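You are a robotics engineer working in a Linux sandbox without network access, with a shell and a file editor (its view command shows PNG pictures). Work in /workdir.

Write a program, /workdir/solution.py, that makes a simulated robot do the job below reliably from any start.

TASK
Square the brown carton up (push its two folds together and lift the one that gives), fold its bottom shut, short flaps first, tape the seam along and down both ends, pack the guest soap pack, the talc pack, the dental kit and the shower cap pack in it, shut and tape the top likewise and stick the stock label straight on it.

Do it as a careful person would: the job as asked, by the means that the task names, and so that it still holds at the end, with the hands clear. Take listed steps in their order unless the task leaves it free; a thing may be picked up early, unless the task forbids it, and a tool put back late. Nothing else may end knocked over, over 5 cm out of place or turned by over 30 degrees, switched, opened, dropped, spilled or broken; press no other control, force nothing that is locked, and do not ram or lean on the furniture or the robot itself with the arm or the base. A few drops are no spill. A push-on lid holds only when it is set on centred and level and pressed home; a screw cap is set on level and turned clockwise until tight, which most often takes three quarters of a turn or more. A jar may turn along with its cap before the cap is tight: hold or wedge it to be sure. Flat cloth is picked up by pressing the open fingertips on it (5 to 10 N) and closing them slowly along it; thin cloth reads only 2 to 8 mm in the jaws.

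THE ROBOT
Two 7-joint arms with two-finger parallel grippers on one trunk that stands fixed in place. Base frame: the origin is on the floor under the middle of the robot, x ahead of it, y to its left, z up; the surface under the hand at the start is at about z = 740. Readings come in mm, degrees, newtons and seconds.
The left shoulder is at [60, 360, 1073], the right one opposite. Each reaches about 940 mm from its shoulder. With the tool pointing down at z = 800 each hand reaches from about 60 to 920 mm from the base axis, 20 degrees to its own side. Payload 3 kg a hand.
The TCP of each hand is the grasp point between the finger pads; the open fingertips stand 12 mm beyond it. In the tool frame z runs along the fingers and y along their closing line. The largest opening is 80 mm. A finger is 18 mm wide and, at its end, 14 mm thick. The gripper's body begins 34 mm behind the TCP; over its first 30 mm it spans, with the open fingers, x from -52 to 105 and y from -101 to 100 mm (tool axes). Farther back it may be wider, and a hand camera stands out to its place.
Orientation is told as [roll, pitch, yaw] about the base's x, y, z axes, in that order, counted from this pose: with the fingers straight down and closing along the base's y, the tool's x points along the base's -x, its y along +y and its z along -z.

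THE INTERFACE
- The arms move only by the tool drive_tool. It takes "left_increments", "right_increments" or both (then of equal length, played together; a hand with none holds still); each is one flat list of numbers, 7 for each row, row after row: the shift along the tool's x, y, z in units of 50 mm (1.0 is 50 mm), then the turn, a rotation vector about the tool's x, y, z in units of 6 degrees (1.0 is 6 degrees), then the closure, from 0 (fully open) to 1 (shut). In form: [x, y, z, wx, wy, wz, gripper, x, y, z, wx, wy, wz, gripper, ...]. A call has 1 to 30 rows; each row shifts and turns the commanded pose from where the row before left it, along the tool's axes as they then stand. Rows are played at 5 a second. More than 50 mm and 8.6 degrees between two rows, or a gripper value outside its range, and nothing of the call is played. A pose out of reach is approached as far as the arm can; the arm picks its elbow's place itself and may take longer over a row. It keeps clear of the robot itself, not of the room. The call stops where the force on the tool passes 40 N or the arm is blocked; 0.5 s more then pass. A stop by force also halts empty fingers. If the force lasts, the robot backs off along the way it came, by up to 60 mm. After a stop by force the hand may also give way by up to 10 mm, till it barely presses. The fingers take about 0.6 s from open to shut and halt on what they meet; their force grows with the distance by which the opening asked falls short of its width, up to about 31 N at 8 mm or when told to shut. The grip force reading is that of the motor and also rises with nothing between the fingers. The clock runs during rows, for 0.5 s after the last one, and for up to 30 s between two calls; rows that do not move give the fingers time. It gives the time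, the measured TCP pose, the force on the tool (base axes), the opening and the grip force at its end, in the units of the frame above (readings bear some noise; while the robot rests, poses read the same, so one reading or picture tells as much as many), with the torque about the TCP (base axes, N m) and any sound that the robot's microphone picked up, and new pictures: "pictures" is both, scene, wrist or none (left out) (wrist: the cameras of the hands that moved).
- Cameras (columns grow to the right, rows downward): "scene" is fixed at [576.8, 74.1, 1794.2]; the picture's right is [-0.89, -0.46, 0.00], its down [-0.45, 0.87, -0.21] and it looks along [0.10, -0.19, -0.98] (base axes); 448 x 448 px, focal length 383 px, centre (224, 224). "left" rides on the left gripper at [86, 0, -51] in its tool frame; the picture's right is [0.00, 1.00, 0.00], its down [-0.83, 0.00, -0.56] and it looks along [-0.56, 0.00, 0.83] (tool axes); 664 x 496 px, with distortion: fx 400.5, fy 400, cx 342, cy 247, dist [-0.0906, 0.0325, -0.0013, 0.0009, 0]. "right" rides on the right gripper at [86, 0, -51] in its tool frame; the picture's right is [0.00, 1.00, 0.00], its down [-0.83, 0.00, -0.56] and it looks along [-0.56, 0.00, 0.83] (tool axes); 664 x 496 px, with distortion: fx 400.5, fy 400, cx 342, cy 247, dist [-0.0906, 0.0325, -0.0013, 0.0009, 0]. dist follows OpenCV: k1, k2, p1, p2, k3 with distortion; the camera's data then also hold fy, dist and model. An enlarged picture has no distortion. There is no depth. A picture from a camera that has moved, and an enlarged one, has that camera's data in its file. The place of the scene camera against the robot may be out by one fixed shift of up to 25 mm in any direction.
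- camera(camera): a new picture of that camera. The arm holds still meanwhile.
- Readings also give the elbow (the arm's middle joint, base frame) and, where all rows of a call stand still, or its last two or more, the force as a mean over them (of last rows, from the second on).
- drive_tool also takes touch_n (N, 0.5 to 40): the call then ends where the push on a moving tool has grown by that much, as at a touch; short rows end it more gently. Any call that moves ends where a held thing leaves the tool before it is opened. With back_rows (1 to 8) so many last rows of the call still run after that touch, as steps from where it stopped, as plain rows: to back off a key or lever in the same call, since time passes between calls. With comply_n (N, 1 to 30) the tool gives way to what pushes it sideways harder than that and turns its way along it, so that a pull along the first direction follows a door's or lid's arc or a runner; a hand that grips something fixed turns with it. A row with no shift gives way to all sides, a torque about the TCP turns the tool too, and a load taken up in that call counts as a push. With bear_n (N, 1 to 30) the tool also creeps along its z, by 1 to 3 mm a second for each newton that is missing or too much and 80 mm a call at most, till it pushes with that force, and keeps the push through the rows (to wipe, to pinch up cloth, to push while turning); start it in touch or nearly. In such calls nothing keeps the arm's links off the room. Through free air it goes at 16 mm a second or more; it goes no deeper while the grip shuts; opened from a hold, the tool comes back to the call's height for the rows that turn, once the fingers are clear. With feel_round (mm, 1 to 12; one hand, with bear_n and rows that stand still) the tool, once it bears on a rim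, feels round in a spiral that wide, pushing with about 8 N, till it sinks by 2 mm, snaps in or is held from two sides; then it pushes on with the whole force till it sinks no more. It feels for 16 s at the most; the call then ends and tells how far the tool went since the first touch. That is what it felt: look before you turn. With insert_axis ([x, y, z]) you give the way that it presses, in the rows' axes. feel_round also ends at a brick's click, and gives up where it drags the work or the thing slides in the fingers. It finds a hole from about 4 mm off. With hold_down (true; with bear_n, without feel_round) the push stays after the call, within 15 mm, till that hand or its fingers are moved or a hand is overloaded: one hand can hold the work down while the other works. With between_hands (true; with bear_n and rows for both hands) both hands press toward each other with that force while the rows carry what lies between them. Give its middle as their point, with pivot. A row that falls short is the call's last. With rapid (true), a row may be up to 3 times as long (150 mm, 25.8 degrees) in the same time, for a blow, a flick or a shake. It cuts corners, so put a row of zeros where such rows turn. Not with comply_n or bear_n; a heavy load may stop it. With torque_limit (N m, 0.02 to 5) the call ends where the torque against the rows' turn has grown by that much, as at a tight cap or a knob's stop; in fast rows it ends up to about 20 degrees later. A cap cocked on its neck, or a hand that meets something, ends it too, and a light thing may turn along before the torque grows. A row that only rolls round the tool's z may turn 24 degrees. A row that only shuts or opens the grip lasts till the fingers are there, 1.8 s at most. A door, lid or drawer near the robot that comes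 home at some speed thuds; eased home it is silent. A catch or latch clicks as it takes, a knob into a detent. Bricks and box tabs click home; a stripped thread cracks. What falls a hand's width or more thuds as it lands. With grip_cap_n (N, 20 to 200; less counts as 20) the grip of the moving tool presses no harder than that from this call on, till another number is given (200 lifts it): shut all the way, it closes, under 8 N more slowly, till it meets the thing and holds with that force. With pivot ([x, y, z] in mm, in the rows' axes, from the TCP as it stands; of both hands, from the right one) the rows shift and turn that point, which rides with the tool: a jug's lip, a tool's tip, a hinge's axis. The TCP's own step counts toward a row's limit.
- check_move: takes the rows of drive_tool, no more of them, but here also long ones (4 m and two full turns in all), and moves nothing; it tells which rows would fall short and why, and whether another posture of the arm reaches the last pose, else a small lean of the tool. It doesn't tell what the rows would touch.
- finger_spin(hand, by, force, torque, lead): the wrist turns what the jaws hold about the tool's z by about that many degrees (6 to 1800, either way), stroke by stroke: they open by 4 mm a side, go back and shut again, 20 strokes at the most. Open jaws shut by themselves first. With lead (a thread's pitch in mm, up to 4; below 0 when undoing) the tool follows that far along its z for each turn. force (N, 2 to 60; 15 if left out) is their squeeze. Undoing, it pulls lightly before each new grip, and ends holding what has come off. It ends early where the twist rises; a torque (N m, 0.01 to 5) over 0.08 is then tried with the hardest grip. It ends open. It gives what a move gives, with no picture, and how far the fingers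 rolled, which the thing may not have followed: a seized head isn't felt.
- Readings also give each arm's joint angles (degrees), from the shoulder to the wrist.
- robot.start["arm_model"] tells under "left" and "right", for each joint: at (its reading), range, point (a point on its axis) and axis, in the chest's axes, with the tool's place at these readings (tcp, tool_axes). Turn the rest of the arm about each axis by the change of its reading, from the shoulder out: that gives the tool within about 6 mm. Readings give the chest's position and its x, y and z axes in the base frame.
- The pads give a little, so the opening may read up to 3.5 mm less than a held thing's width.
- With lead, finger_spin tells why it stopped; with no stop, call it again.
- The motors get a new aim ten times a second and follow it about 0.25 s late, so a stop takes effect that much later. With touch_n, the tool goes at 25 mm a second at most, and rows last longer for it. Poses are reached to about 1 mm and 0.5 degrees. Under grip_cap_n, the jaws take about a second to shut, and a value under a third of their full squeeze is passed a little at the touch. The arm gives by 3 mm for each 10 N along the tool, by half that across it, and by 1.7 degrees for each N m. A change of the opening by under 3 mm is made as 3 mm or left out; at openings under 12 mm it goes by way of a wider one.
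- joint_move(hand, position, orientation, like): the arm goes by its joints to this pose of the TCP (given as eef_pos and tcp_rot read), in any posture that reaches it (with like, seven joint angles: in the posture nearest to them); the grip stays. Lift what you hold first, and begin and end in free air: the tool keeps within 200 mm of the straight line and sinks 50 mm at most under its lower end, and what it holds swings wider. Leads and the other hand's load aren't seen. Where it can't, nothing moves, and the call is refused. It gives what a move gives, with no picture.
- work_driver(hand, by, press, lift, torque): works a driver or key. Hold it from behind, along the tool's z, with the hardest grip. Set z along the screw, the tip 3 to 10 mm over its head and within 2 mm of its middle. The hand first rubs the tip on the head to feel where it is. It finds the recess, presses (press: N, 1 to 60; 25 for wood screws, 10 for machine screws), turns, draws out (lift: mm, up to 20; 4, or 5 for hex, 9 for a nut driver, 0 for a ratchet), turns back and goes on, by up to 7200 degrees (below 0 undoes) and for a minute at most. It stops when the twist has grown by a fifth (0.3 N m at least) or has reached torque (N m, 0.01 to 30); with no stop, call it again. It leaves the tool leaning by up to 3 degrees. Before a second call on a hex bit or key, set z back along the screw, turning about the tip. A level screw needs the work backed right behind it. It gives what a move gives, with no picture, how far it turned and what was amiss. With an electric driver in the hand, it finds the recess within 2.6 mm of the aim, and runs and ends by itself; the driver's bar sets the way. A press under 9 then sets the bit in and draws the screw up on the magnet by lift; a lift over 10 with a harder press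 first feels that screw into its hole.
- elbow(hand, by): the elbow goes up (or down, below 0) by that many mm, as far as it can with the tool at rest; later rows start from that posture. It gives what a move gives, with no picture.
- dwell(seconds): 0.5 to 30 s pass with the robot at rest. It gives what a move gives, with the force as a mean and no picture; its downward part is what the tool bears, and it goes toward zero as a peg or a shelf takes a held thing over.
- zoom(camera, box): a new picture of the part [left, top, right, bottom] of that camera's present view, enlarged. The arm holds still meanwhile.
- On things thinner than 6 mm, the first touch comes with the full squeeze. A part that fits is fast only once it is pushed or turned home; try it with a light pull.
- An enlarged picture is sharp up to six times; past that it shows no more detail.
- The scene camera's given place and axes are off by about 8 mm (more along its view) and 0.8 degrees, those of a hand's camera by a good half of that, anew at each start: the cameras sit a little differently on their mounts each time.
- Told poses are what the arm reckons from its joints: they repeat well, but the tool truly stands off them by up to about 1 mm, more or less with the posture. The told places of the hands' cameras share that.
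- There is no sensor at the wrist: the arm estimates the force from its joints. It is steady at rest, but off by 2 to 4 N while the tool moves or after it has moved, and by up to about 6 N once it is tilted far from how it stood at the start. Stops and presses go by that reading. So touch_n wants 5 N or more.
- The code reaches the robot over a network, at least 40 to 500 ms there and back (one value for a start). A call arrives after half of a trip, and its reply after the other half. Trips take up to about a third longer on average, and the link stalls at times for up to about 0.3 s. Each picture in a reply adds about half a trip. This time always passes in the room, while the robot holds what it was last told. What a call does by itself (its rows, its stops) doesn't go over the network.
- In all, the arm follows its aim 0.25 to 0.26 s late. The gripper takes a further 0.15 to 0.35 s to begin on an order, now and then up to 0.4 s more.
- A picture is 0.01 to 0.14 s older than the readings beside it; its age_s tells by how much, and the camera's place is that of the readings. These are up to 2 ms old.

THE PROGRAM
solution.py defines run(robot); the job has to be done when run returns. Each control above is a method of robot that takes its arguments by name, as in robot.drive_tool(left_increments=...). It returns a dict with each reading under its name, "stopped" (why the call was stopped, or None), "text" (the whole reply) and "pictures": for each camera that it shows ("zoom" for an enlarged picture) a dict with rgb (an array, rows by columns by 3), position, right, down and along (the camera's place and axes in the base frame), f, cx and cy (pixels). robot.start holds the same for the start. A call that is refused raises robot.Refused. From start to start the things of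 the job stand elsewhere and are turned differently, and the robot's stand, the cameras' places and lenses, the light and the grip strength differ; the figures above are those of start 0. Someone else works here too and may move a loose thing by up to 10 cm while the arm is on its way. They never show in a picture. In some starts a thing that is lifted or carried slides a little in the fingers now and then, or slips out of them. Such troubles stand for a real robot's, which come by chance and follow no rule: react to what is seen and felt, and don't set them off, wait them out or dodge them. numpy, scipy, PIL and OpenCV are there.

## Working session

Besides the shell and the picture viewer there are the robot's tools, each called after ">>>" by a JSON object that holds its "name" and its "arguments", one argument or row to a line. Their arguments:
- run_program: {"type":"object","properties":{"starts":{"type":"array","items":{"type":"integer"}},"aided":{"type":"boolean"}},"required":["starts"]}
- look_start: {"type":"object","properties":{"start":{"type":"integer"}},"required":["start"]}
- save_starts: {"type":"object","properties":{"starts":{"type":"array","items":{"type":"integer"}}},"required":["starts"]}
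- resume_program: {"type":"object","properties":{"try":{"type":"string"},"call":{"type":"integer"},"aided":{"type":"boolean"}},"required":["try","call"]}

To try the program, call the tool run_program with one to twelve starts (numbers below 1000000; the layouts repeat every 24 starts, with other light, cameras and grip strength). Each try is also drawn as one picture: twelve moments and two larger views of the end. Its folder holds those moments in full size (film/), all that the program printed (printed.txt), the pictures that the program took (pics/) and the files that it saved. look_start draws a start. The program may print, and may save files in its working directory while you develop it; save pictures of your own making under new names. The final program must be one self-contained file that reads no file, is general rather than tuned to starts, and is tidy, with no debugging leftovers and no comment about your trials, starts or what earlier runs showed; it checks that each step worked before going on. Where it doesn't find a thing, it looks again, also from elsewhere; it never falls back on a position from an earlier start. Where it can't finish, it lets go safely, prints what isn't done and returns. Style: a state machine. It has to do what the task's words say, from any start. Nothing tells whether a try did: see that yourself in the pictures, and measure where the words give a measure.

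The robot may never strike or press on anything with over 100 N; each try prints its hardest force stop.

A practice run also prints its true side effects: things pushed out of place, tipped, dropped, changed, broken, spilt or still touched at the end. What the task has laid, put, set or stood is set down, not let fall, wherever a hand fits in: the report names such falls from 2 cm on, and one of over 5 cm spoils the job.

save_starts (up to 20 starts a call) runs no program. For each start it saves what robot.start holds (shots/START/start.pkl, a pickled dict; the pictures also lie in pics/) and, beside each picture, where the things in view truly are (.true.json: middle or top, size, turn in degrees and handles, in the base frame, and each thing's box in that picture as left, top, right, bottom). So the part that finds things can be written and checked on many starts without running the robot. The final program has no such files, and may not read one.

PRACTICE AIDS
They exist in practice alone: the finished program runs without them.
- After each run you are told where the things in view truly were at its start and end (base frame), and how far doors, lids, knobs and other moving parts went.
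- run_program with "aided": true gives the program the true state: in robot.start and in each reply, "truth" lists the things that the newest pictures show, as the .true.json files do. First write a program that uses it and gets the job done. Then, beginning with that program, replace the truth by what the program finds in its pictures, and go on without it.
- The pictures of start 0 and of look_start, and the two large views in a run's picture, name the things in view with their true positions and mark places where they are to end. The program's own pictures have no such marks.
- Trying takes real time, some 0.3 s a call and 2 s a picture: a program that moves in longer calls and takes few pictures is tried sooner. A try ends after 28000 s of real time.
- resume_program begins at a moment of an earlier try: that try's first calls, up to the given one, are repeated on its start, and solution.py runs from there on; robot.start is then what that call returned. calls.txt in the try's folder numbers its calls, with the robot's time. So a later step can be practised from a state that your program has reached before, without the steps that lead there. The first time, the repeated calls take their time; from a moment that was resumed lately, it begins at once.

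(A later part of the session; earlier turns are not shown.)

```bash
cd /workdir; wc -l src/*.py; cat src/a_geometry.py src/b_view.py src/c_find.py
```

```text
  104 src/a_geometry.py
  143 src/b_view.py
  145 src/c_find.py
  131 src/d_arms.py
  208 src/e_plan.py
  562 src/f_job.py
 1293 total
"""Squares a flat carton, tapes its bottom, packs it, tapes its top and labels it, with two arms."""
import collections
import itertools
import math

import cv2
import numpy as np
from scipy.optimize import least_squares
from scipy.spatial.transform import Rotation

EX, EY, EZ = np.eye(3)
DOWN = np.diag([-1.0, 1.0, -1.0])
HANDS = ("left", "right")
SIDE = {"left": 1, "right": -1}
SHOULDER = {"left": np.array([60.0, 360.0, 1073.0]), "right": np.array([60.0, -360.0, 1073.0])}
TABLE = 740.0


class Trouble(Exception):
    """A step did not work, and trying again has not helped."""


# ---------------------------------------------------------------- geometry

def sin(degrees):
    return np.sin(np.radians(degrees))


def cos(degrees):
    return np.cos(np.radians(degrees))


def wrap(degrees, period=360):
    return (degrees + period / 2) % period - period / 2


def unit(v):
    return np.asarray(v, float) / np.linalg.norm(v)


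def turn(axis, degrees):
    return Rotation.from_rotvec(unit(axis) * math.radians(degrees)).as_matrix()


def axes(z, x):
    """Tool axes with the fingers along z and the camera's side as near to x as may be."""
    z = unit(z)
    x = unit(np.asarray(x, float) - z * np.dot(z, x))
    return np.column_stack([x, np.cross(z, x), z])


def pose(place, rotation=np.eye(3)):
    T = np.eye(4)
    T[:3, :3], T[:3, 3] = rotation, place
    return T


def tip_pose(place, rotation, tip):
    """The pose that brings the point tip of the tool to place."""
    return pose(np.asarray(place, float) - rotation @ tip, rotation)


def inward(hand, lean, camera):
    """Tool axes that lean from the hand's own side toward the middle."""
    return axes([0, -SIDE[hand] * sin(lean), -cos(lean)], camera)


def on_table(x, y, yaw):
    return pose([x, y, TABLE], turn(EZ, yaw))


def yaw_of(T):
    return math.degrees(math.atan2(T[1, 0], T[0, 0]))


def inverse(T):
    return pose(-T[:3, :3].T @ T[:3, 3], T[:3, :3].T)


def apply(T, points):
    return np.asarray(points, float) @ T[:3, :3].T + T[:3, 3]


def shifted(T, by):
    return pose(T[:3, 3] + by, T[:3, :3])


def raised(T, by):
    return shifted(T, by * EZ)


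def gap(A, B):
    """Distance and angle between two poses."""
    return (np.linalg.norm(A[:3, 3] - B[:3, 3]),
            math.degrees(Rotation.from_matrix(A[:3, :3].T @ B[:3, :3]).magnitude()))


def blend(A, B, share):
    twist = Rotation.from_matrix(A[:3, :3].T @ B[:3, :3]).as_rotvec()
    return pose(A[:3, 3] + share * (B[:3, 3] - A[:3, 3]), A[:3, :3] @ Rotation.from_rotvec(twist * share).as_matrix())


def grid(*ranges):
    return np.array(list(itertools.product(*ranges)), float)


# ---------------------------------------------------------------- pictures

CAMERA_AT = np.array([86.0, 0.0, -51.0])
CAMERA_AXES = np.array([EY, unit([-0.83, 0, -0.56]), unit([-0.56, 0, 0.83])])
TONE = np.array([[1, -1, 0], [0, -1, 1], [0, 0.3, 0]], np.float32)
PAD = np.array([[9, 39.6, 10.1], [9, 49.0, 10.0], [9, 48.9, -5.3], [-9, 48.9, -5.0], [-9, 40.8, -4.8]])
PADS_IN_VIEW = np.array([0.0, 38.0, 92.0])


class Edges:
    """The edges of a model, cut into pieces of three points each."""

    def __init__(self, segments, piece=20.0):
        points, ways = [], []
        for a, b in np.asarray(segments, float):
            count = max(1, round(np.linalg.norm(b - a) / piece))
            shares = (np.arange(3 * count) + 0.5) / (3 * count)
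            points += list(a + np.outer(shares, b - a))
            ways += [unit(b - a)] * (3 * count)
        self.points, self.ways = np.array(points), np.array(ways)


class View:
    """A picture of a hand's camera.

    Its tone is red over green, blue over green and brightness, as logarithms, counted from the table's tone.
    """

    def __init__(self, picture, mount=np.eye(4), table=0.0, opening=None):
        told = pose(picture["position"], np.column_stack([picture[k] for k in ("right", "down", "along")]))
        self.pose = told @ mount
        self.place = self.pose[:3, 3]
        self.focus = np.array([picture["f"], picture["fy"]])
        self.centre = np.array([picture["cx"], picture["cy"]]) - 0.5
        self.distortion = picture["dist"]
        light = np.log(cv2.GaussianBlur(picture["rgb"].astype(np.float32), (0, 0), 0.8) + 12)
        self.tone = light @ TONE.T - np.float32(table)
        self.clear = np.ones(light.shape[:2], np.float32)
        self.smooth = {}
        if opening is not None:
            self.hide_fingers(told @ inverse(pose(CAMERA_AT, CAMERA_AXES.T)), opening)

    def hide_fingers(self, tool, opening):
        for side in (-1, 1):
            corners = [[x, side * (opening / 2 + y), z] for x in (-12, 12)
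                       for y, z in ((-2, 14), (16, 14), (-2, -10), (19, -10), (10, -40), (36, -40))]
            self.hide(apply(tool, corners))

    def hide(self, points):
        """Leaves out what lies behind the hull of these points."""
        outline = cv2.convexHull(np.round(self.project(points)).clip(-5000, 5000).astype(np.int32))
        cv2.fillConvexPoly(self.clear, outline, 0.0)

    def project(self, points):
        local = (np.asarray(points, float) - self.place) @ self.pose[:3, :3]
        depth = np.maximum(local[..., 2], 5.0)
        x, y = local[..., 0] / depth, local[..., 1] / depth
        k1, k2, p1, p2, k3 = self.distortion
        r = np.minimum(x * x + y * y, 2.0)
        gain = 1 + r * (k1 + r * (k2 + r * k3))
        return np.stack([x * gain + 2 * p1 * x * y + p2 * (r + 2 * x * x),
                         y * gain + 2 * p2 * x * y + p1 * (r + 2 * y * y)], -1) * self.focus + self.centre

    @staticmethod
    def sample(image, pixels):
        """The image at these pixels (rows by columns by 2); zero outside it."""
        return cv2.remap(image, pixels.astype(np.float32), None, cv2.INTER_LINEAR)

    def tones(self, points):
        """The tone at these points (rows by columns by 3), and whether they are in view."""
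        pixels = self.project(points)
        return self.sample(self.tone, pixels), self.sample(self.clear, pixels) > 0.99

    def steps(self, points, ways, width):
        """For each piece of each of several placed models: the step in tone across it, and whether it is in view."""
        if width not in self.smooth:
            self.smooth[width] = cv2.GaussianBlur(self.tone, (0, 0), width / 2)
        pixels = self.project(points)
        along = self.project(points + ways) - pixels
        across = along[..., ::-1] * (width, -width) / (np.linalg.norm(along, axis=-1, keepdims=True) + 1e-9)
        step = self.sample(self.smooth[width], pixels + across) - self.sample(self.smooth[width], pixels - across)
        seen = np.minimum(self.sample(self.clear, pixels + across), self.sample(self.clear, pixels - across))
        return (step.reshape(len(points), -1, 3, 3).mean(axis=2),
                seen.reshape(len(points), -1, 3).min(axis=2) > 0.99)


def find_mount(pictures):
    """How a hand's camera truly sits against its told place, from the pads of the open fingers in its pictures."""
    local = dict(position=CAMERA_AT, right=CAMERA_AXES[0], down=CAMERA_AXES[1], along=CAMERA_AXES[2])
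    views = [View({**picture, **local}) for picture in pictures]
    mirrored = (PAD * (1, -1, 1))[::-1]
    edges = Edges([pair for pad in (PAD, mirrored) for pair in zip(pad, pad[1:])], piece=6)
    points, ways = (edges.points - CAMERA_AT) @ CAMERA_AXES.T, edges.ways @ CAMERA_AXES.T
    best = np.zeros(4)
    stages = [(14, 24, 21, 0, 7), (3, 6, 9, 0, 4), (1.2, 3, 7, 0.6, 3)] + [(0.4, 1.2, 5, 0.3, 1.5)] * 3
    for reach, depth, count, roll, width in stages:
        span = np.linspace(-1, 1, count)
        tries = best + grid(reach * span, reach * span, depth * span, np.unique(np.linspace(-roll, roll, 5)))
        rolls = Rotation.from_euler("z", tries[:, 3:], degrees=True).as_matrix()
        placed = (points - tries[:, None, :3]) @ rolls @ CAMERA_AXES + CAMERA_AT
        score = sum(np.tanh(6 * view.steps(placed, ways @ rolls @ CAMERA_AXES, width)[0][..., 2]).mean(axis=1)
                    for view in views)
        best = tries[np.argmax(score)]
    return pose(best[:3], turn(EZ, best[3]))


def find_table_tone(views):
    """The tone of the bare table: that of the brighter part of its middle."""
    strip = grid(range(600, 780, 6), range(-750, 320, 6), [TABLE])[None]
    tones = np.concatenate([tone[seen] for tone, seen in (view.tones(strip) for view in views)])
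    low, high = np.percentile(tones[:, 2], (55, 92))
    return np.median(tones[(tones[:, 2] >= low) & (tones[:, 2] <= high)], axis=0)


def find_table_edge(views, start, way, breadth):
    """How far from start, along way, the table begins; or the view begins, if the table's edge is out of it."""
    depths = np.arange(0, 360, 3)
    points = start + depths[:, None, None] * way + np.outer(np.arange(0, breadth, 10), np.cross(EZ, way))
    tones, seen = zip(*(view.tones(points) for view in views))
    light = np.ma.array(np.array(tones)[..., 2], mask=~np.array(seen)).mean(axis=0)
    rise = np.ma.median(light[4:] - light[:-4], axis=1)
    return float(depths[2 + rise.argmax()] if rise.max() > 0.06 else depths[np.argmax(light.count(axis=1) > 0)])


def find_squint(sightings):
    """The turn of a camera about the finger pads that makes its sightings of things from two sides agree.

    A sighting is a pair of a view and the place of the thing in it.
    """
    def turned(angles):
        return tip_pose(PADS_IN_VIEW, Rotation.from_euler("xy", angles, degrees=True).as_matrix(), PADS_IN_VIEW)

    def place(view, seen_at, angles):
        camera = view.pose @ turned(angles)
        ray = camera[:3, :3] @ apply(inverse(view.pose), seen_at)
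        return (camera[:3, 3] + ray * (seen_at[2] - camera[2, 3]) / ray[2])[:2]

    def misses(angles):
        return np.concatenate([place(*one, angles) - place(*other, angles) for one, other in sightings] + [angles])

    return turned(least_squares(misses, np.zeros(2), loss="soft_l1", f_scale=2).x)


# ---------------------------------------------------------------- finding things

COLOURS = {name: np.array(tone) for name, tone in {
    "light": (0, 0, 0.02), "shade": (0, 0, -0.16), "white": (-0.05, 0.16, 0.05), "dark": (0, 0.24, -0.27),
    "card": (0.14, -0.11, -0.14), "orange": (0.32, -0.45, -0.14), "yellow": (0.09, -0.8, 0),
    "green": (-0.58, -0.26, -0.06), "blue": (-0.5, 0.55, -0.13), "pink": (0.3, 0.3, -0.05)}.items()}
PACKS = {"talc pack": ("green", (88, 48, 34)), "guest soap pack": ("yellow", (84, 54, 32)),
         "shower cap pack": ("pink", (70, 50, 28)), "dental kit": ("blue", (125, 36, 28))}


def block(length, width, height):
    return grid((-length / 2, length / 2), (-width / 2, width / 2), (0, height))


def drum(x, y, radius, *heights):
    return np.array([[x + radius * cos(a), y + radius * sin(a), z] for a in range(0, 360, 20) for z in heights])


# A model is a list of convex parts: the colours along a part's outline, and its corners in the thing's frame.
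FLAT_CARTON = [(["card"], np.vstack([grid((-127, 127), [107], (0, 7)), grid((-127, 127), [-257], (4, 11))]))]
HUB = np.array([33.5, 10.0, 0.0])
GUN = [(["blue"], drum(*HUB[:2], 37, 53)), (["orange"], drum(*HUB[:2], 54, 5, 53)),
       (["blue"], grid((-152, -20), (-28, -7), (14, 44)))]
FEEDER = [(["light"], grid((-57, 57), (-38, 38), [75])), (["dark"], grid((-28, 82), (-59, 59), (0, 74)))]


def pack_model(name, size):
    return [([PACKS[name][0], "white"], block(*size))]


def tube_model(angle):
    """The carton on its side, with its short walls raised by this angle."""
    bottom = grid((-127, 127), (-113, 113), [0])
    return FLAT_CARTON if angle < 5 else [(["card"], np.vstack([bottom, bottom + [0, -150 * cos(angle), 7 + 150 * sin(angle)]]))]


def nearest_colour(tones):
    distances = [((tones - tone) ** 2).sum(axis=-1) for tone in COLOURS.values()]
    return np.array(list(COLOURS))[np.argmin(distances, axis=0)]


def patches(views, colour, height, front, area):
    """The largest patches of a colour on a level plane above the table: for each, the frame of its rectangle."""
    xs, ys = np.arange(front - 30, 1020, 3), np.arange(-900, 520, 3)
    points = grid(xs, [0], [TABLE + height])[:, None] + np.outer(ys, EY)
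    found = []
    for view in views:
        tones, seen = view.tones(points)
        mask = np.uint8(seen & (nearest_colour(cv2.blur(tones, (3, 3))) == colour))
        mask = cv2.morphologyEx(mask, cv2.MORPH_OPEN, np.ones((3, 3)))
        mask = cv2.morphologyEx(mask, cv2.MORPH_CLOSE, np.ones((7, 7)))
        for outline in cv2.findContours(mask, cv2.RETR_EXTERNAL, cv2.CHAIN_APPROX_SIMPLE)[0]:
            share = 9 * cv2.contourArea(outline) / area
            corners = cv2.boxPoints(cv2.minAreaRect(outline))[:, ::-1] * 3 + (xs[0], ys[0])
            long_side = max(corners[1] - corners[0], corners[2] - corners[1], key=np.linalg.norm)
            if 0.2 < share < 4:
                yaw = math.degrees(math.atan2(long_side[1], long_side[0]))
                found.append((abs(math.log(share)), on_table(*corners.mean(axis=0), yaw)))
    kept = []
    for _, frame in sorted(found, key=lambda item: item[0]):
        if all(gap(frame, other)[0] > 25 for other in kept):
            kept.append(frame)
    return kept[:4]


def outline(view, corners, frame, open_top):
    """The edges that bound a convex part in a view; of an open-topped part only those that reach the table."""
    order = cv2.convexHull(view.project(apply(frame, corners)).astype(np.float32), returnPoints=False).ravel()
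    segments = zip(corners[order], corners[np.roll(order, -1)])
    return Edges([(a, b) for a, b in segments if not open_top or min(a[2], b[2]) < 1])


def rate(views, model, frame, shifts, size, open_top):
    """How well the model's outlines lie on edges in the views, for several small shifts and turns of its frame."""
    rotations = frame[:3, :3] @ Rotation.from_euler("z", shifts[:, 2:], degrees=True).as_matrix()
    places = frame[:3, 3] + shifts[:, :2] @ frame[:3, :2].T
    total, count = np.zeros(len(shifts)), np.zeros(len(shifts))
    for view in views:
        width = max(1.5, round(0.8 * size * view.focus[0] / np.linalg.norm(view.place - frame[:3, 3])))
        for colours, corners in model:
            edges = outline(view, corners, frame, open_top)
            step, seen = view.steps(edges.points @ rotations.transpose(0, 2, 1) + places[:, None],
                                    edges.ways @ rotations.transpose(0, 2, 1), width)
            fitting = np.tanh(np.max([-step @ unit(COLOURS[colour]) for colour in colours], axis=0) / 0.1)
            strength = np.tanh(np.linalg.norm(step, axis=-1) / 0.15)
            total += (seen * (fitting + strength) / 2).sum(axis=1)
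            count += seen.sum(axis=1)
    return total / (count + 4)


def fit(views, model, guesses, reach=15.0, swing=12.0, open_top=False):
    """The frame near one of the guesses in which the model suits the views best, and its score from 0 to 1."""
    radius = np.linalg.norm(np.vstack([corners for _, corners in model])[:, :2], axis=1).max()
    size, frames, score = min(12.0, reach / 3), guesses, 0.0
    while frames and size > 0.4:
        span, angle = np.arange(-reach, reach + 0.01, size), math.degrees(size / radius)
        shifts = grid(span, span, np.linspace(-swing, swing, 2 * math.ceil(swing / angle) + 1))
        scores = np.array([rate(views, model, frame, shifts, size, open_top) for frame in frames])
        which, best = np.unravel_index(scores.argmax(), scores.shape)
        frames, score = [frames[which] @ pose([*shifts[best, :2], 0], turn(EZ, shifts[best, 2]))], scores.max()
        size, reach, swing = size / 2, size * 1.5, angle * 1.5
    return (frames[0] if frames else None), score


def find_pack(views, front, name, *known):
    """A pack's frame, its size as it lies, and the score."""
    colour, (length, width, height) = PACKS[name]
    best = None, None, 0.0
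    for size in ((length, width, height), (length, height, width), (width, height, length)):
        guesses = patches(views, colour, size[2] * 0.7, front, size[0] * size[1])
        frame, score = fit(views, pack_model(name, size), guesses + list(known), swing=20)
        if score > best[2] + 0.03:
            best = frame, size, score
    return best


def find_flat_carton(views, front, *known):
    guesses = [on_table(*frame[:2, 3], wrap(yaw_of(frame) + 90, 180)) @ pose(75 * EY)
               for frame in patches(views, "card", 8, front, 364 * 254)]
    return fit(views, FLAT_CARTON, guesses + list(known), reach=36)


def find_gun(views, front, *known):
    guesses = [on_table(*frame[:2, 3], yaw) @ pose(-HUB)
               for frame in patches(views, "orange", 45, front, 11000) for yaw in range(0, 360, 30)]
    return fit(views, GUN, guesses + list(known), reach=24, swing=16)


def find_feeder(views, front, *known):
    guesses = [on_table(*frame[:2, 3], yaw) @ pose(-27 * EX)
               for frame in patches(views, "dark", 55, front, 14000) for yaw in range(-60, 61, 30)]
    return fit(views, FEEDER, guesses + list(known), reach=36, swing=16)


def sightings(views, models):
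    """Of the things that both of two views show well: where each view has them."""
    pairs = []
    for model, frame in models:
        middle = np.vstack([corners for _, corners in model]).mean(axis=0)
        fits = [fit([view], model, [frame], 9, 3) for view in views]
        if all(score > 0.5 for _, score in fits):
            pairs.append([(view, apply(seen, middle)) for view, (seen, _) in zip(views, fits)])
    return pairs
```

```bash
cd /workdir; cat src/d_arms.py src/e_plan.py
```

```text
# ---------------------------------------------------------------- arms

POSTURE = {"left": [10, 0, 5, 120, 0, 60, 10], "right": [10, 0, 0, 120, 0, 60, 10]}


def lean_and_twist(T, hand):
    """The tool's lean from straight down (a rotation vector) and its twist, unwrapped to suit the last joint."""
    lean = np.cross(-EZ, T[:3, 2])
    lean *= math.acos(np.clip(-T[2, 2], -1, 1)) / max(np.linalg.norm(lean), 1e-9)
    twist = yaw_of(Rotation.from_rotvec(-lean).as_matrix() @ T[:3, :3] @ DOWN)
    outward = unit((T[:3, 3] - 210 * T[:3, 2] - SHOULDER[hand]) * (1, 1, 0))
    middle = math.degrees(math.atan2(outward[1], outward[0]) - lean @ outward) - 45 * SIDE[hand]
    return lean, middle + wrap(twist - middle)


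def glide(A, B, hand):
    """The way from pose A to pose B, as a function of the share gone."""
    if gap(A, B)[1] < 30:
        return lambda share: blend(A, B, share)
    (lean_a, twist_a), (lean_b, twist_b) = lean_and_twist(A, hand), lean_and_twist(B, hand)
    return lambda share: pose(A[:3, 3] + share * (B[:3, 3] - A[:3, 3]),
                              Rotation.from_rotvec(lean_a + share * (lean_b - lean_a)).as_matrix()
                              @ turn(EZ, twist_a + share * (twist_b - twist_a)) @ DOWN)


class Arms:
    """Moves the two hands through poses of the base frame, and takes their pictures."""

    def __init__(self, robot):
        self.robot, self.now = robot, robot.start
        self.aim = {hand: self.at(hand) for hand in HANDS}
        self.width = {hand: 80.0 for hand in HANDS}
        self.mount = {hand: np.eye(4) for hand in HANDS}
        self.table_tone = {hand: 0.0 for hand in HANDS}
        self.heard = ""

    def at(self, hand):
        rotation = Rotation.from_euler("xyz", self.now[hand + "_tcp_rot"], degrees=True).as_matrix()
        return pose(self.now[hand + "_eef_pos"], rotation @ DOWN)

    def opening(self, hand):
        return self.now[hand + "_opening"]

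    def force(self, hand):
        return np.array(self.now.get(hand + "_mean force", self.now[hand + "_contact_force"]), float)

    def paths(self, goals, step, spin):
        """Cuts the ways through the goals into rows, as many for one hand as for the other."""
        goals = {hand: goal if isinstance(goal, list) else [goal] for hand, goal in goals.items()}
        paths = {hand: [self.aim[hand]] for hand in goals}
        for k in range(max(map(len, goals.values()))):
            ways = {hand: glide(paths[hand][-1], goal[min(k, len(goal) - 1)], hand) for hand, goal in goals.items()}
            parts = np.array([gap(way(i / 6), way((i + 1) / 6)) for way in ways.values() for i in range(6)])
            count = max(1, math.ceil(6 * (parts / (step, spin)).max() - 1e-6))
            for hand, way in ways.items():
                paths[hand] += [way((i + 1) / count) for i in range(count)]
        return paths

    def rows(self, hand, path):
        rows = []
        for before, after in zip(path, path[1:]):
            step = inverse(before) @ after
            twist = Rotation.from_matrix(step[:3, :3]).as_rotvec(degrees=True)
            rows += [*step[:3, 3] / 50, *twist / 6, 1 - self.width[hand] / 80]
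        return [float(number) for number in rows]

    def go(self, goals, step=40.0, spin=8.0, jaws=None, rest=0, **options):
        """Moves each hand to its goal, a pose or a list of poses. Tells whether a touch ended the move."""
        paths = self.paths(goals, step, spin)
        for hand, path in paths.items():
            path += [path[-1]] * rest
            self.width[hand] = self.width[hand] if jaws is None else jaws
        self.heard = ""
        for first in range(0, len(path) - 1, 30):
            parts = {hand: path[first:first + 31] for hand, path in paths.items()}
            rows = {hand + "_increments": self.rows(hand, part) for hand, part in parts.items()}
            self.now = self.robot.drive_tool(**rows, **options)
            self.heard += str(self.now.get("heard", ""))
            stopped, short = self.now["stopped"], "hand out of reach" in self.now["text"]
            for hand, part in parts.items():
                self.aim[hand] = self.at(hand) if stopped or short else part[-1]
            if short and max(gap(self.at(hand), part[-1])[0] for hand, part in parts.items()) > 12:
                raise Trouble("a hand cannot reach its place")
            if stopped and "as was asked" in stopped:
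                return True
            if stopped:
                raise Trouble(stopped)
        return False

    def travel(self, goals, **options):
        """A move that ends in free air, where the hands truly stand at their aims."""
        touched = self.go(goals, rest=1, **options)
        for hand in goals:
            self.aim[hand] = self.at(hand)
        return touched

    def press(self, hand, way, toward, force, stiffness, start, end, idle=None):
        """Follows way(depth) from free air at start till the hand pushes with this force, and tells the depth."""
        self.go({hand: way(start)}, step=5, rest=2)
        idle, depth = self.force(hand) if idle is None else idle, start
        while (push := (idle - self.force(hand)) @ toward) < force - 1:
            if depth >= end:
                raise Trouble("there is nothing to press on")
            depth = min(end, depth + np.clip((force - push) / stiffness, 1, 5))
            self.go({hand: way(depth)}, step=3, rest=2)
        return depth

    def reaches(self, hand, goals):
        path = self.paths({hand: goals}, 150.0, 40.0)[hand]
        return "fall short" not in self.robot.check_move(**{hand + "_increments": self.rows(hand, path)})["text"]

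    def jaws(self, width, *hands):
        self.go({hand: self.aim[hand] for hand in hands}, jaws=width, rest=2)

    def relax(self, hand, T):
        """Goes to this pose by the joints, into the arm's easy posture."""
        angles = Rotation.from_matrix(T[:3, :3] @ DOWN).as_euler("xyz", degrees=True)
        self.now = self.robot.joint_move(hand=hand, position=T[:3, 3].tolist(), orientation=angles.tolist(),
                                         like=POSTURE[hand])
        self.aim[hand] = self.at(hand)

    def picture(self, hand):
        return self.robot.camera(camera=hand)["pictures"][hand]

    def view(self, hand, picture):
        return View(picture, self.mount[hand], self.table_tone[hand], self.opening(hand))

    def look(self, *hands):
        return [self.view(hand, self.picture(hand)) for hand in hands]


# ---------------------------------------------------------------- planning

GUN_GRASP = pose([-32, -17.5, 31], DOWN)
ROLLER = np.array([141.0, -50.0, 29.0])
LEG = 47
PACKING_PITCH = 22
HAND_SHAPE = np.vstack([grid((-24, 0, 24), np.linspace(-101, 101, 15), (-36, -90)), grid((-50, 98), (-15, 15), [-45]),
                        grid([112], (-15, 15), [-66]), grid((-44, 44), (-40, 40, 105), (-125, -170))])


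def gun_pose(x, z, pitch):
    """The hand that holds the gun's roller at x along the seam and z above the table, pitched nose down."""
    return tip_pose([x, 0, z], turn(EY, pitch) @ turn(EX, 90), ROLLER) @ GUN_GRASP


def pitched(pitch):
    return axes([sin(pitch), 0, -cos(pitch)], EX)


def wrist(T, hand):
    """Where the wrist is, seen from the shoulder."""
    return T[:3, 3] - 207 * T[:3, 2] - SHOULDER[hand]


def lack(have, need):
    return max(0.0, need - have)


def awkwardness(T):
    """A cost for poses that take the left arm near the end of its reach or of its last joint, or fold its wrist."""
    arm = wrist(T, "left")
    reach, backward = np.linalg.norm(arm), -unit(arm[:2]) @ T[:2, 2]
    last_joint = lean_and_twist(T, "left")[1] - math.degrees(math.atan2(arm[1], arm[0]))
    return (2 * lack(last_joint, -190) + 2 * lack(100, last_joint) + lack(745, reach) + lack(reach, 380)
            + 0.5 * max(backward, 0) * lack(reach, 680))


def footprint(frame, xs, ys):
    return apply(frame, grid(np.linspace(*xs, 10), np.linspace(*ys, 8), [0]))


def pack_box(frame, size):
    return frame, (-size[0] / 2, size[0] / 2), (-size[1] / 2, size[1] / 2), (-50, size[2])


def pack_footprint(frame, size):
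    return footprint(*pack_box(frame, size)[:3])


def room(points, frame, *spans):
    """How far the points keep outside a box in this frame; below zero where they enter it."""
    local = apply(inverse(frame), points)[:, :len(spans)]
    low, high = np.array(spans, float).T
    beyond = np.maximum(low - local, local - high)
    return (np.linalg.norm(beyond.clip(0), axis=1) + beyond.max(axis=1).clip(max=0)).min()


def distance(points, frame):
    return np.linalg.norm(points[:, :2] - frame[:2, 3], axis=1).min()


def squaring_room(points, place):
    return min(room(points, place, (-130, 130), (-262, 150)), room(points, place, (-45, 75), (0, 262)),
               distance(points, place) - 145)


def working_room(points, place):
    return min(room(points, place, (-35, 35), (-205, 205)), distance(points, place) - 150)


def open_carton_box(place):
    return on_table(*place[:2, 3], 0), (-120, 120), (-152, 152), (-50, 172)


class Table:
    """What lies where on the table, and the places chosen for the work."""

    def __init__(self, front, left_end):
        self.front, self.left_end = front, left_end
        self.gun = self.feeder = self.squaring_place = self.work_place = None
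        self.packs = {}
        self.flat_way = []

    def tall_things(self):
        return np.vstack([footprint(self.feeder, (-57, 84), (-60, 60)), footprint(self.gun, (-153, -20), (-28, -7)),
                          footprint(self.gun, (-20, 153), (-62, 64))])

    def choose_places(self, flat):
        """Chooses where to square the carton, and where and how turned to do the rest."""
        tall = self.tall_things()
        packs = [pack_footprint(*pack) for pack in self.packs.values()]
        label_way = footprint(self.feeder, (-230, -57), (-40, 110))
        spots = grid(np.arange(self.front + 110, self.front + 200, 10), np.arange(-320, 20, 10))

        def way(place):
            return [blend(flat, place, share) for share in np.linspace(0.2, 1, 5)]

        def squaring_cost(place):
            crowding = (lack(room(tall, place, (-127, 127), (-262, 190)), 15)
                        + lack(room(tall, place, (-50, 50), (-340, 0)), 15)
                        + lack(room(tall, place, (-105, 105), (-315, 262)), 10) + lack(distance(tall, place), 155)
                        + lack(min(room(tall, frame, (-127, 127), (-260, 110)) for frame in way(place)), 8))
            return (10 * crowding + 25 * sum(squaring_room(pack, place) < 5 for pack in packs)
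                    + 0.5 * lack(place[0, 3], self.front + 135) + 0.5 * lack(place[0, 3], 520)
                    + 0.1 * np.linalg.norm(place[:2, 3] - (600, -170)))

        def work_cost(place):
            crowding = (lack(distance(tall, place), 180) + lack(room(tall, place, (-110, 110), (-230, 230)), 10)
                        + lack(room(label_way, place, (-114, 114), (-79, 79)), 15))
            straining = (lack(np.linalg.norm(wrist(place @ gun_pose(-135, 179 - LEG, 33), "right")), 345)
                         + lack(780, np.linalg.norm(wrist(place @ gun_pose(135, 115, 90), "right")))
                         + lack(790, distance(SHOULDER["left"][None], place)))
            return (10 * crowding + 3 * straining + 15 * sum(working_room(pack, place) < 5 for pack in packs)
                    + lack(place[0, 3], self.front + 130) + lack(100, gap(place, self.squaring_place)[0])
                    + 0.5 * abs(yaw_of(place)))

        self.squaring_place = min((on_table(*spot, 0) for spot in spots), key=squaring_cost)
        self.flat_way = [flat] + way(self.squaring_place)
        self.work_place = min((on_table(*spot, yaw) for spot in spots for yaw in range(-20, 36, 5)), key=work_cost)

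    def spare_room(self, points):
        """How far a pack with this footprint keeps out of the way of the work that is still to do."""
        rooms = [room(points, frame, (-127, 127), (-260, 110)) for frame in self.flat_way]
        rooms += [squaring_room(points, self.squaring_place)] if self.flat_way else []
        return min([working_room(points, self.work_place)] + rooms)

    def obstacles(self, name):
        """Boxes round the feeder's body and all packs but the named one."""
        packs = [pack_box(*pack) for other, pack in self.packs.items() if other != name]
        return packs + [(self.feeder, (-30, 84), (-60, 60), (-50, 76))]

    def hand_room(self, T, opening, name, carton):
        """How far a hand at this pose keeps from the carton's box and from all else but the named pack."""
        fingers = grid((-9, 9), np.outer((-1, 1), (opening / 2, opening / 2 + 15)).ravel(), (12, -10))
        points = apply(T, np.vstack([HAND_SHAPE, fingers]))
        under_label = self.feeder, (-57, 0), (-38, 38), (-50, 76)
        return min(points[:, 2].min() - TABLE, *(room(points, *box) for box in [carton, under_label, *self.obstacles(name)]))

    def grasps(self, name, frame, carton, pitches=(0, PACKING_PITCH, -PACKING_PITCH)):
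        """Clear grasps of a pack in this frame, the easiest first: cost, the left hand's pose in the frame, opening."""
        size = self.packs[name][1]
        options = []
        for pitch, flip in itertools.product(pitches, (0, 180)):
            grasp = pose((size[2] - 2) * EZ, turn(EZ, flip) @ pitched(pitch))
            clear, opening = max((min(10, self.hand_room(frame @ grasp, opening, name, carton)), opening)
                                 for opening in (min(80, size[1] + 24), size[1] + 12))
            if clear > 3:
                options.append((8 * lack(clear, 8) + awkwardness(frame @ grasp), grasp, opening))
        return sorted(options, key=lambda option: option[0])

    def packing_cost(self, name, frame):
        """How hard it will be to take a pack from this frame once the carton stands open."""
        grasps = self.grasps(name, frame, open_carton_box(self.work_place), [PACKING_PITCH])
        return grasps[0][0] if grasps else 1000

    def well_placed(self, name):
        frame, size = self.packs[name]
        return self.spare_room(pack_footprint(frame, size)) > 5 and self.packing_cost(name, frame) < 50

    def table_room(self, points):
        return min(points[:, 0].min() - self.front, self.left_end - points[:, 1].max())

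    def parking(self, name, carton):
        """A grasp of a pack, its opening, and a free place for the pack from which it is easy to take again."""
        frame, size = self.packs[name]
        grasps = self.grasps(name, frame, carton)
        if not grasps:
            return None
        others = np.vstack([footprint(*box[:3]) for box in self.obstacles(name)])
        places = []
        for x, y, yaw in grid(self.front + np.arange(35, 400, 20), np.arange(0, self.left_end - 30, 20), range(0, 180, 30)):
            place = on_table(x, y, yaw)
            points = pack_footprint(place, size)
            inside, apart = self.table_room(points), room(others, *pack_box(place, size)[:3])
            if inside > 10 and apart > 10 and self.spare_room(points) > 12:
                strain = min(awkwardness(place @ pose(30 * EZ, turn(EZ, flip) @ pitched(PACKING_PITCH))) for flip in (0, 180))
                places.append((strain + lack(apart, 45) + lack(inside, 25) + 0.05 * gap(place, frame)[0], place))
        places = (place for _, place in sorted(places, key=lambda option: option[0]) if self.packing_cost(name, place) < 25)
        options = []
        for (rank, place), flip, (cost, grasp, opening) in itertools.product(
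                enumerate(itertools.islice(places, 25)), (0, 180), grasps):
            place = place @ pose([0, 0, 0], turn(EZ, flip))
            if self.hand_room(place @ grasp, size[1] + 12, name, carton) > 6:
                strain = awkwardness(place @ grasp) + 0.03 * gap(place, frame)[1]
                options.append((cost + rank + strain, grasp, opening, place))
        return min(options, key=lambda option: option[0])[1:] if options else None

    def sliding(self, name, carton):
        """For a pack that is hemmed in: the left hand's pose on top of it, and the shift that draws it into the open."""
        frame, size = self.packs[name]
        points = pack_footprint(frame, size)
        options = []
        for length, heading in grid(range(20, 141, 20), range(0, 360, 30)):
            shift = length * turn(EZ, heading) @ EX
            grasps = self.grasps(name, shifted(frame, shift), carton)
            if not grasps or self.table_room(points + shift) < 5:
                continue
            swept = np.vstack([points + share * shift for share in (0.25, 0.5, 0.75, 1)])
            crowding = sum(lack(room(swept, *box[:3]), 3) for box in [carton, *self.obstacles(name)])
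            for share, yaw in grid((0, -0.3, 0.3), range(0, 360, 45)):
                press = frame @ pose([share * size[0], 0, size[2] + 12.5], turn(EZ, yaw) @ DOWN)
                clear = min(self.hand_room(shifted(press, part * shift), 4, name, carton) for part in (0, 1))
                if clear > 4:
                    cost = grasps[0][0] + 20 * crowding + 0.5 * length + 60 * abs(share) + 3 * lack(clear, 12)
                    options.append((cost + awkwardness(press), press, shift))
        return min(options, key=lambda option: option[0])[1:] if options else None
```

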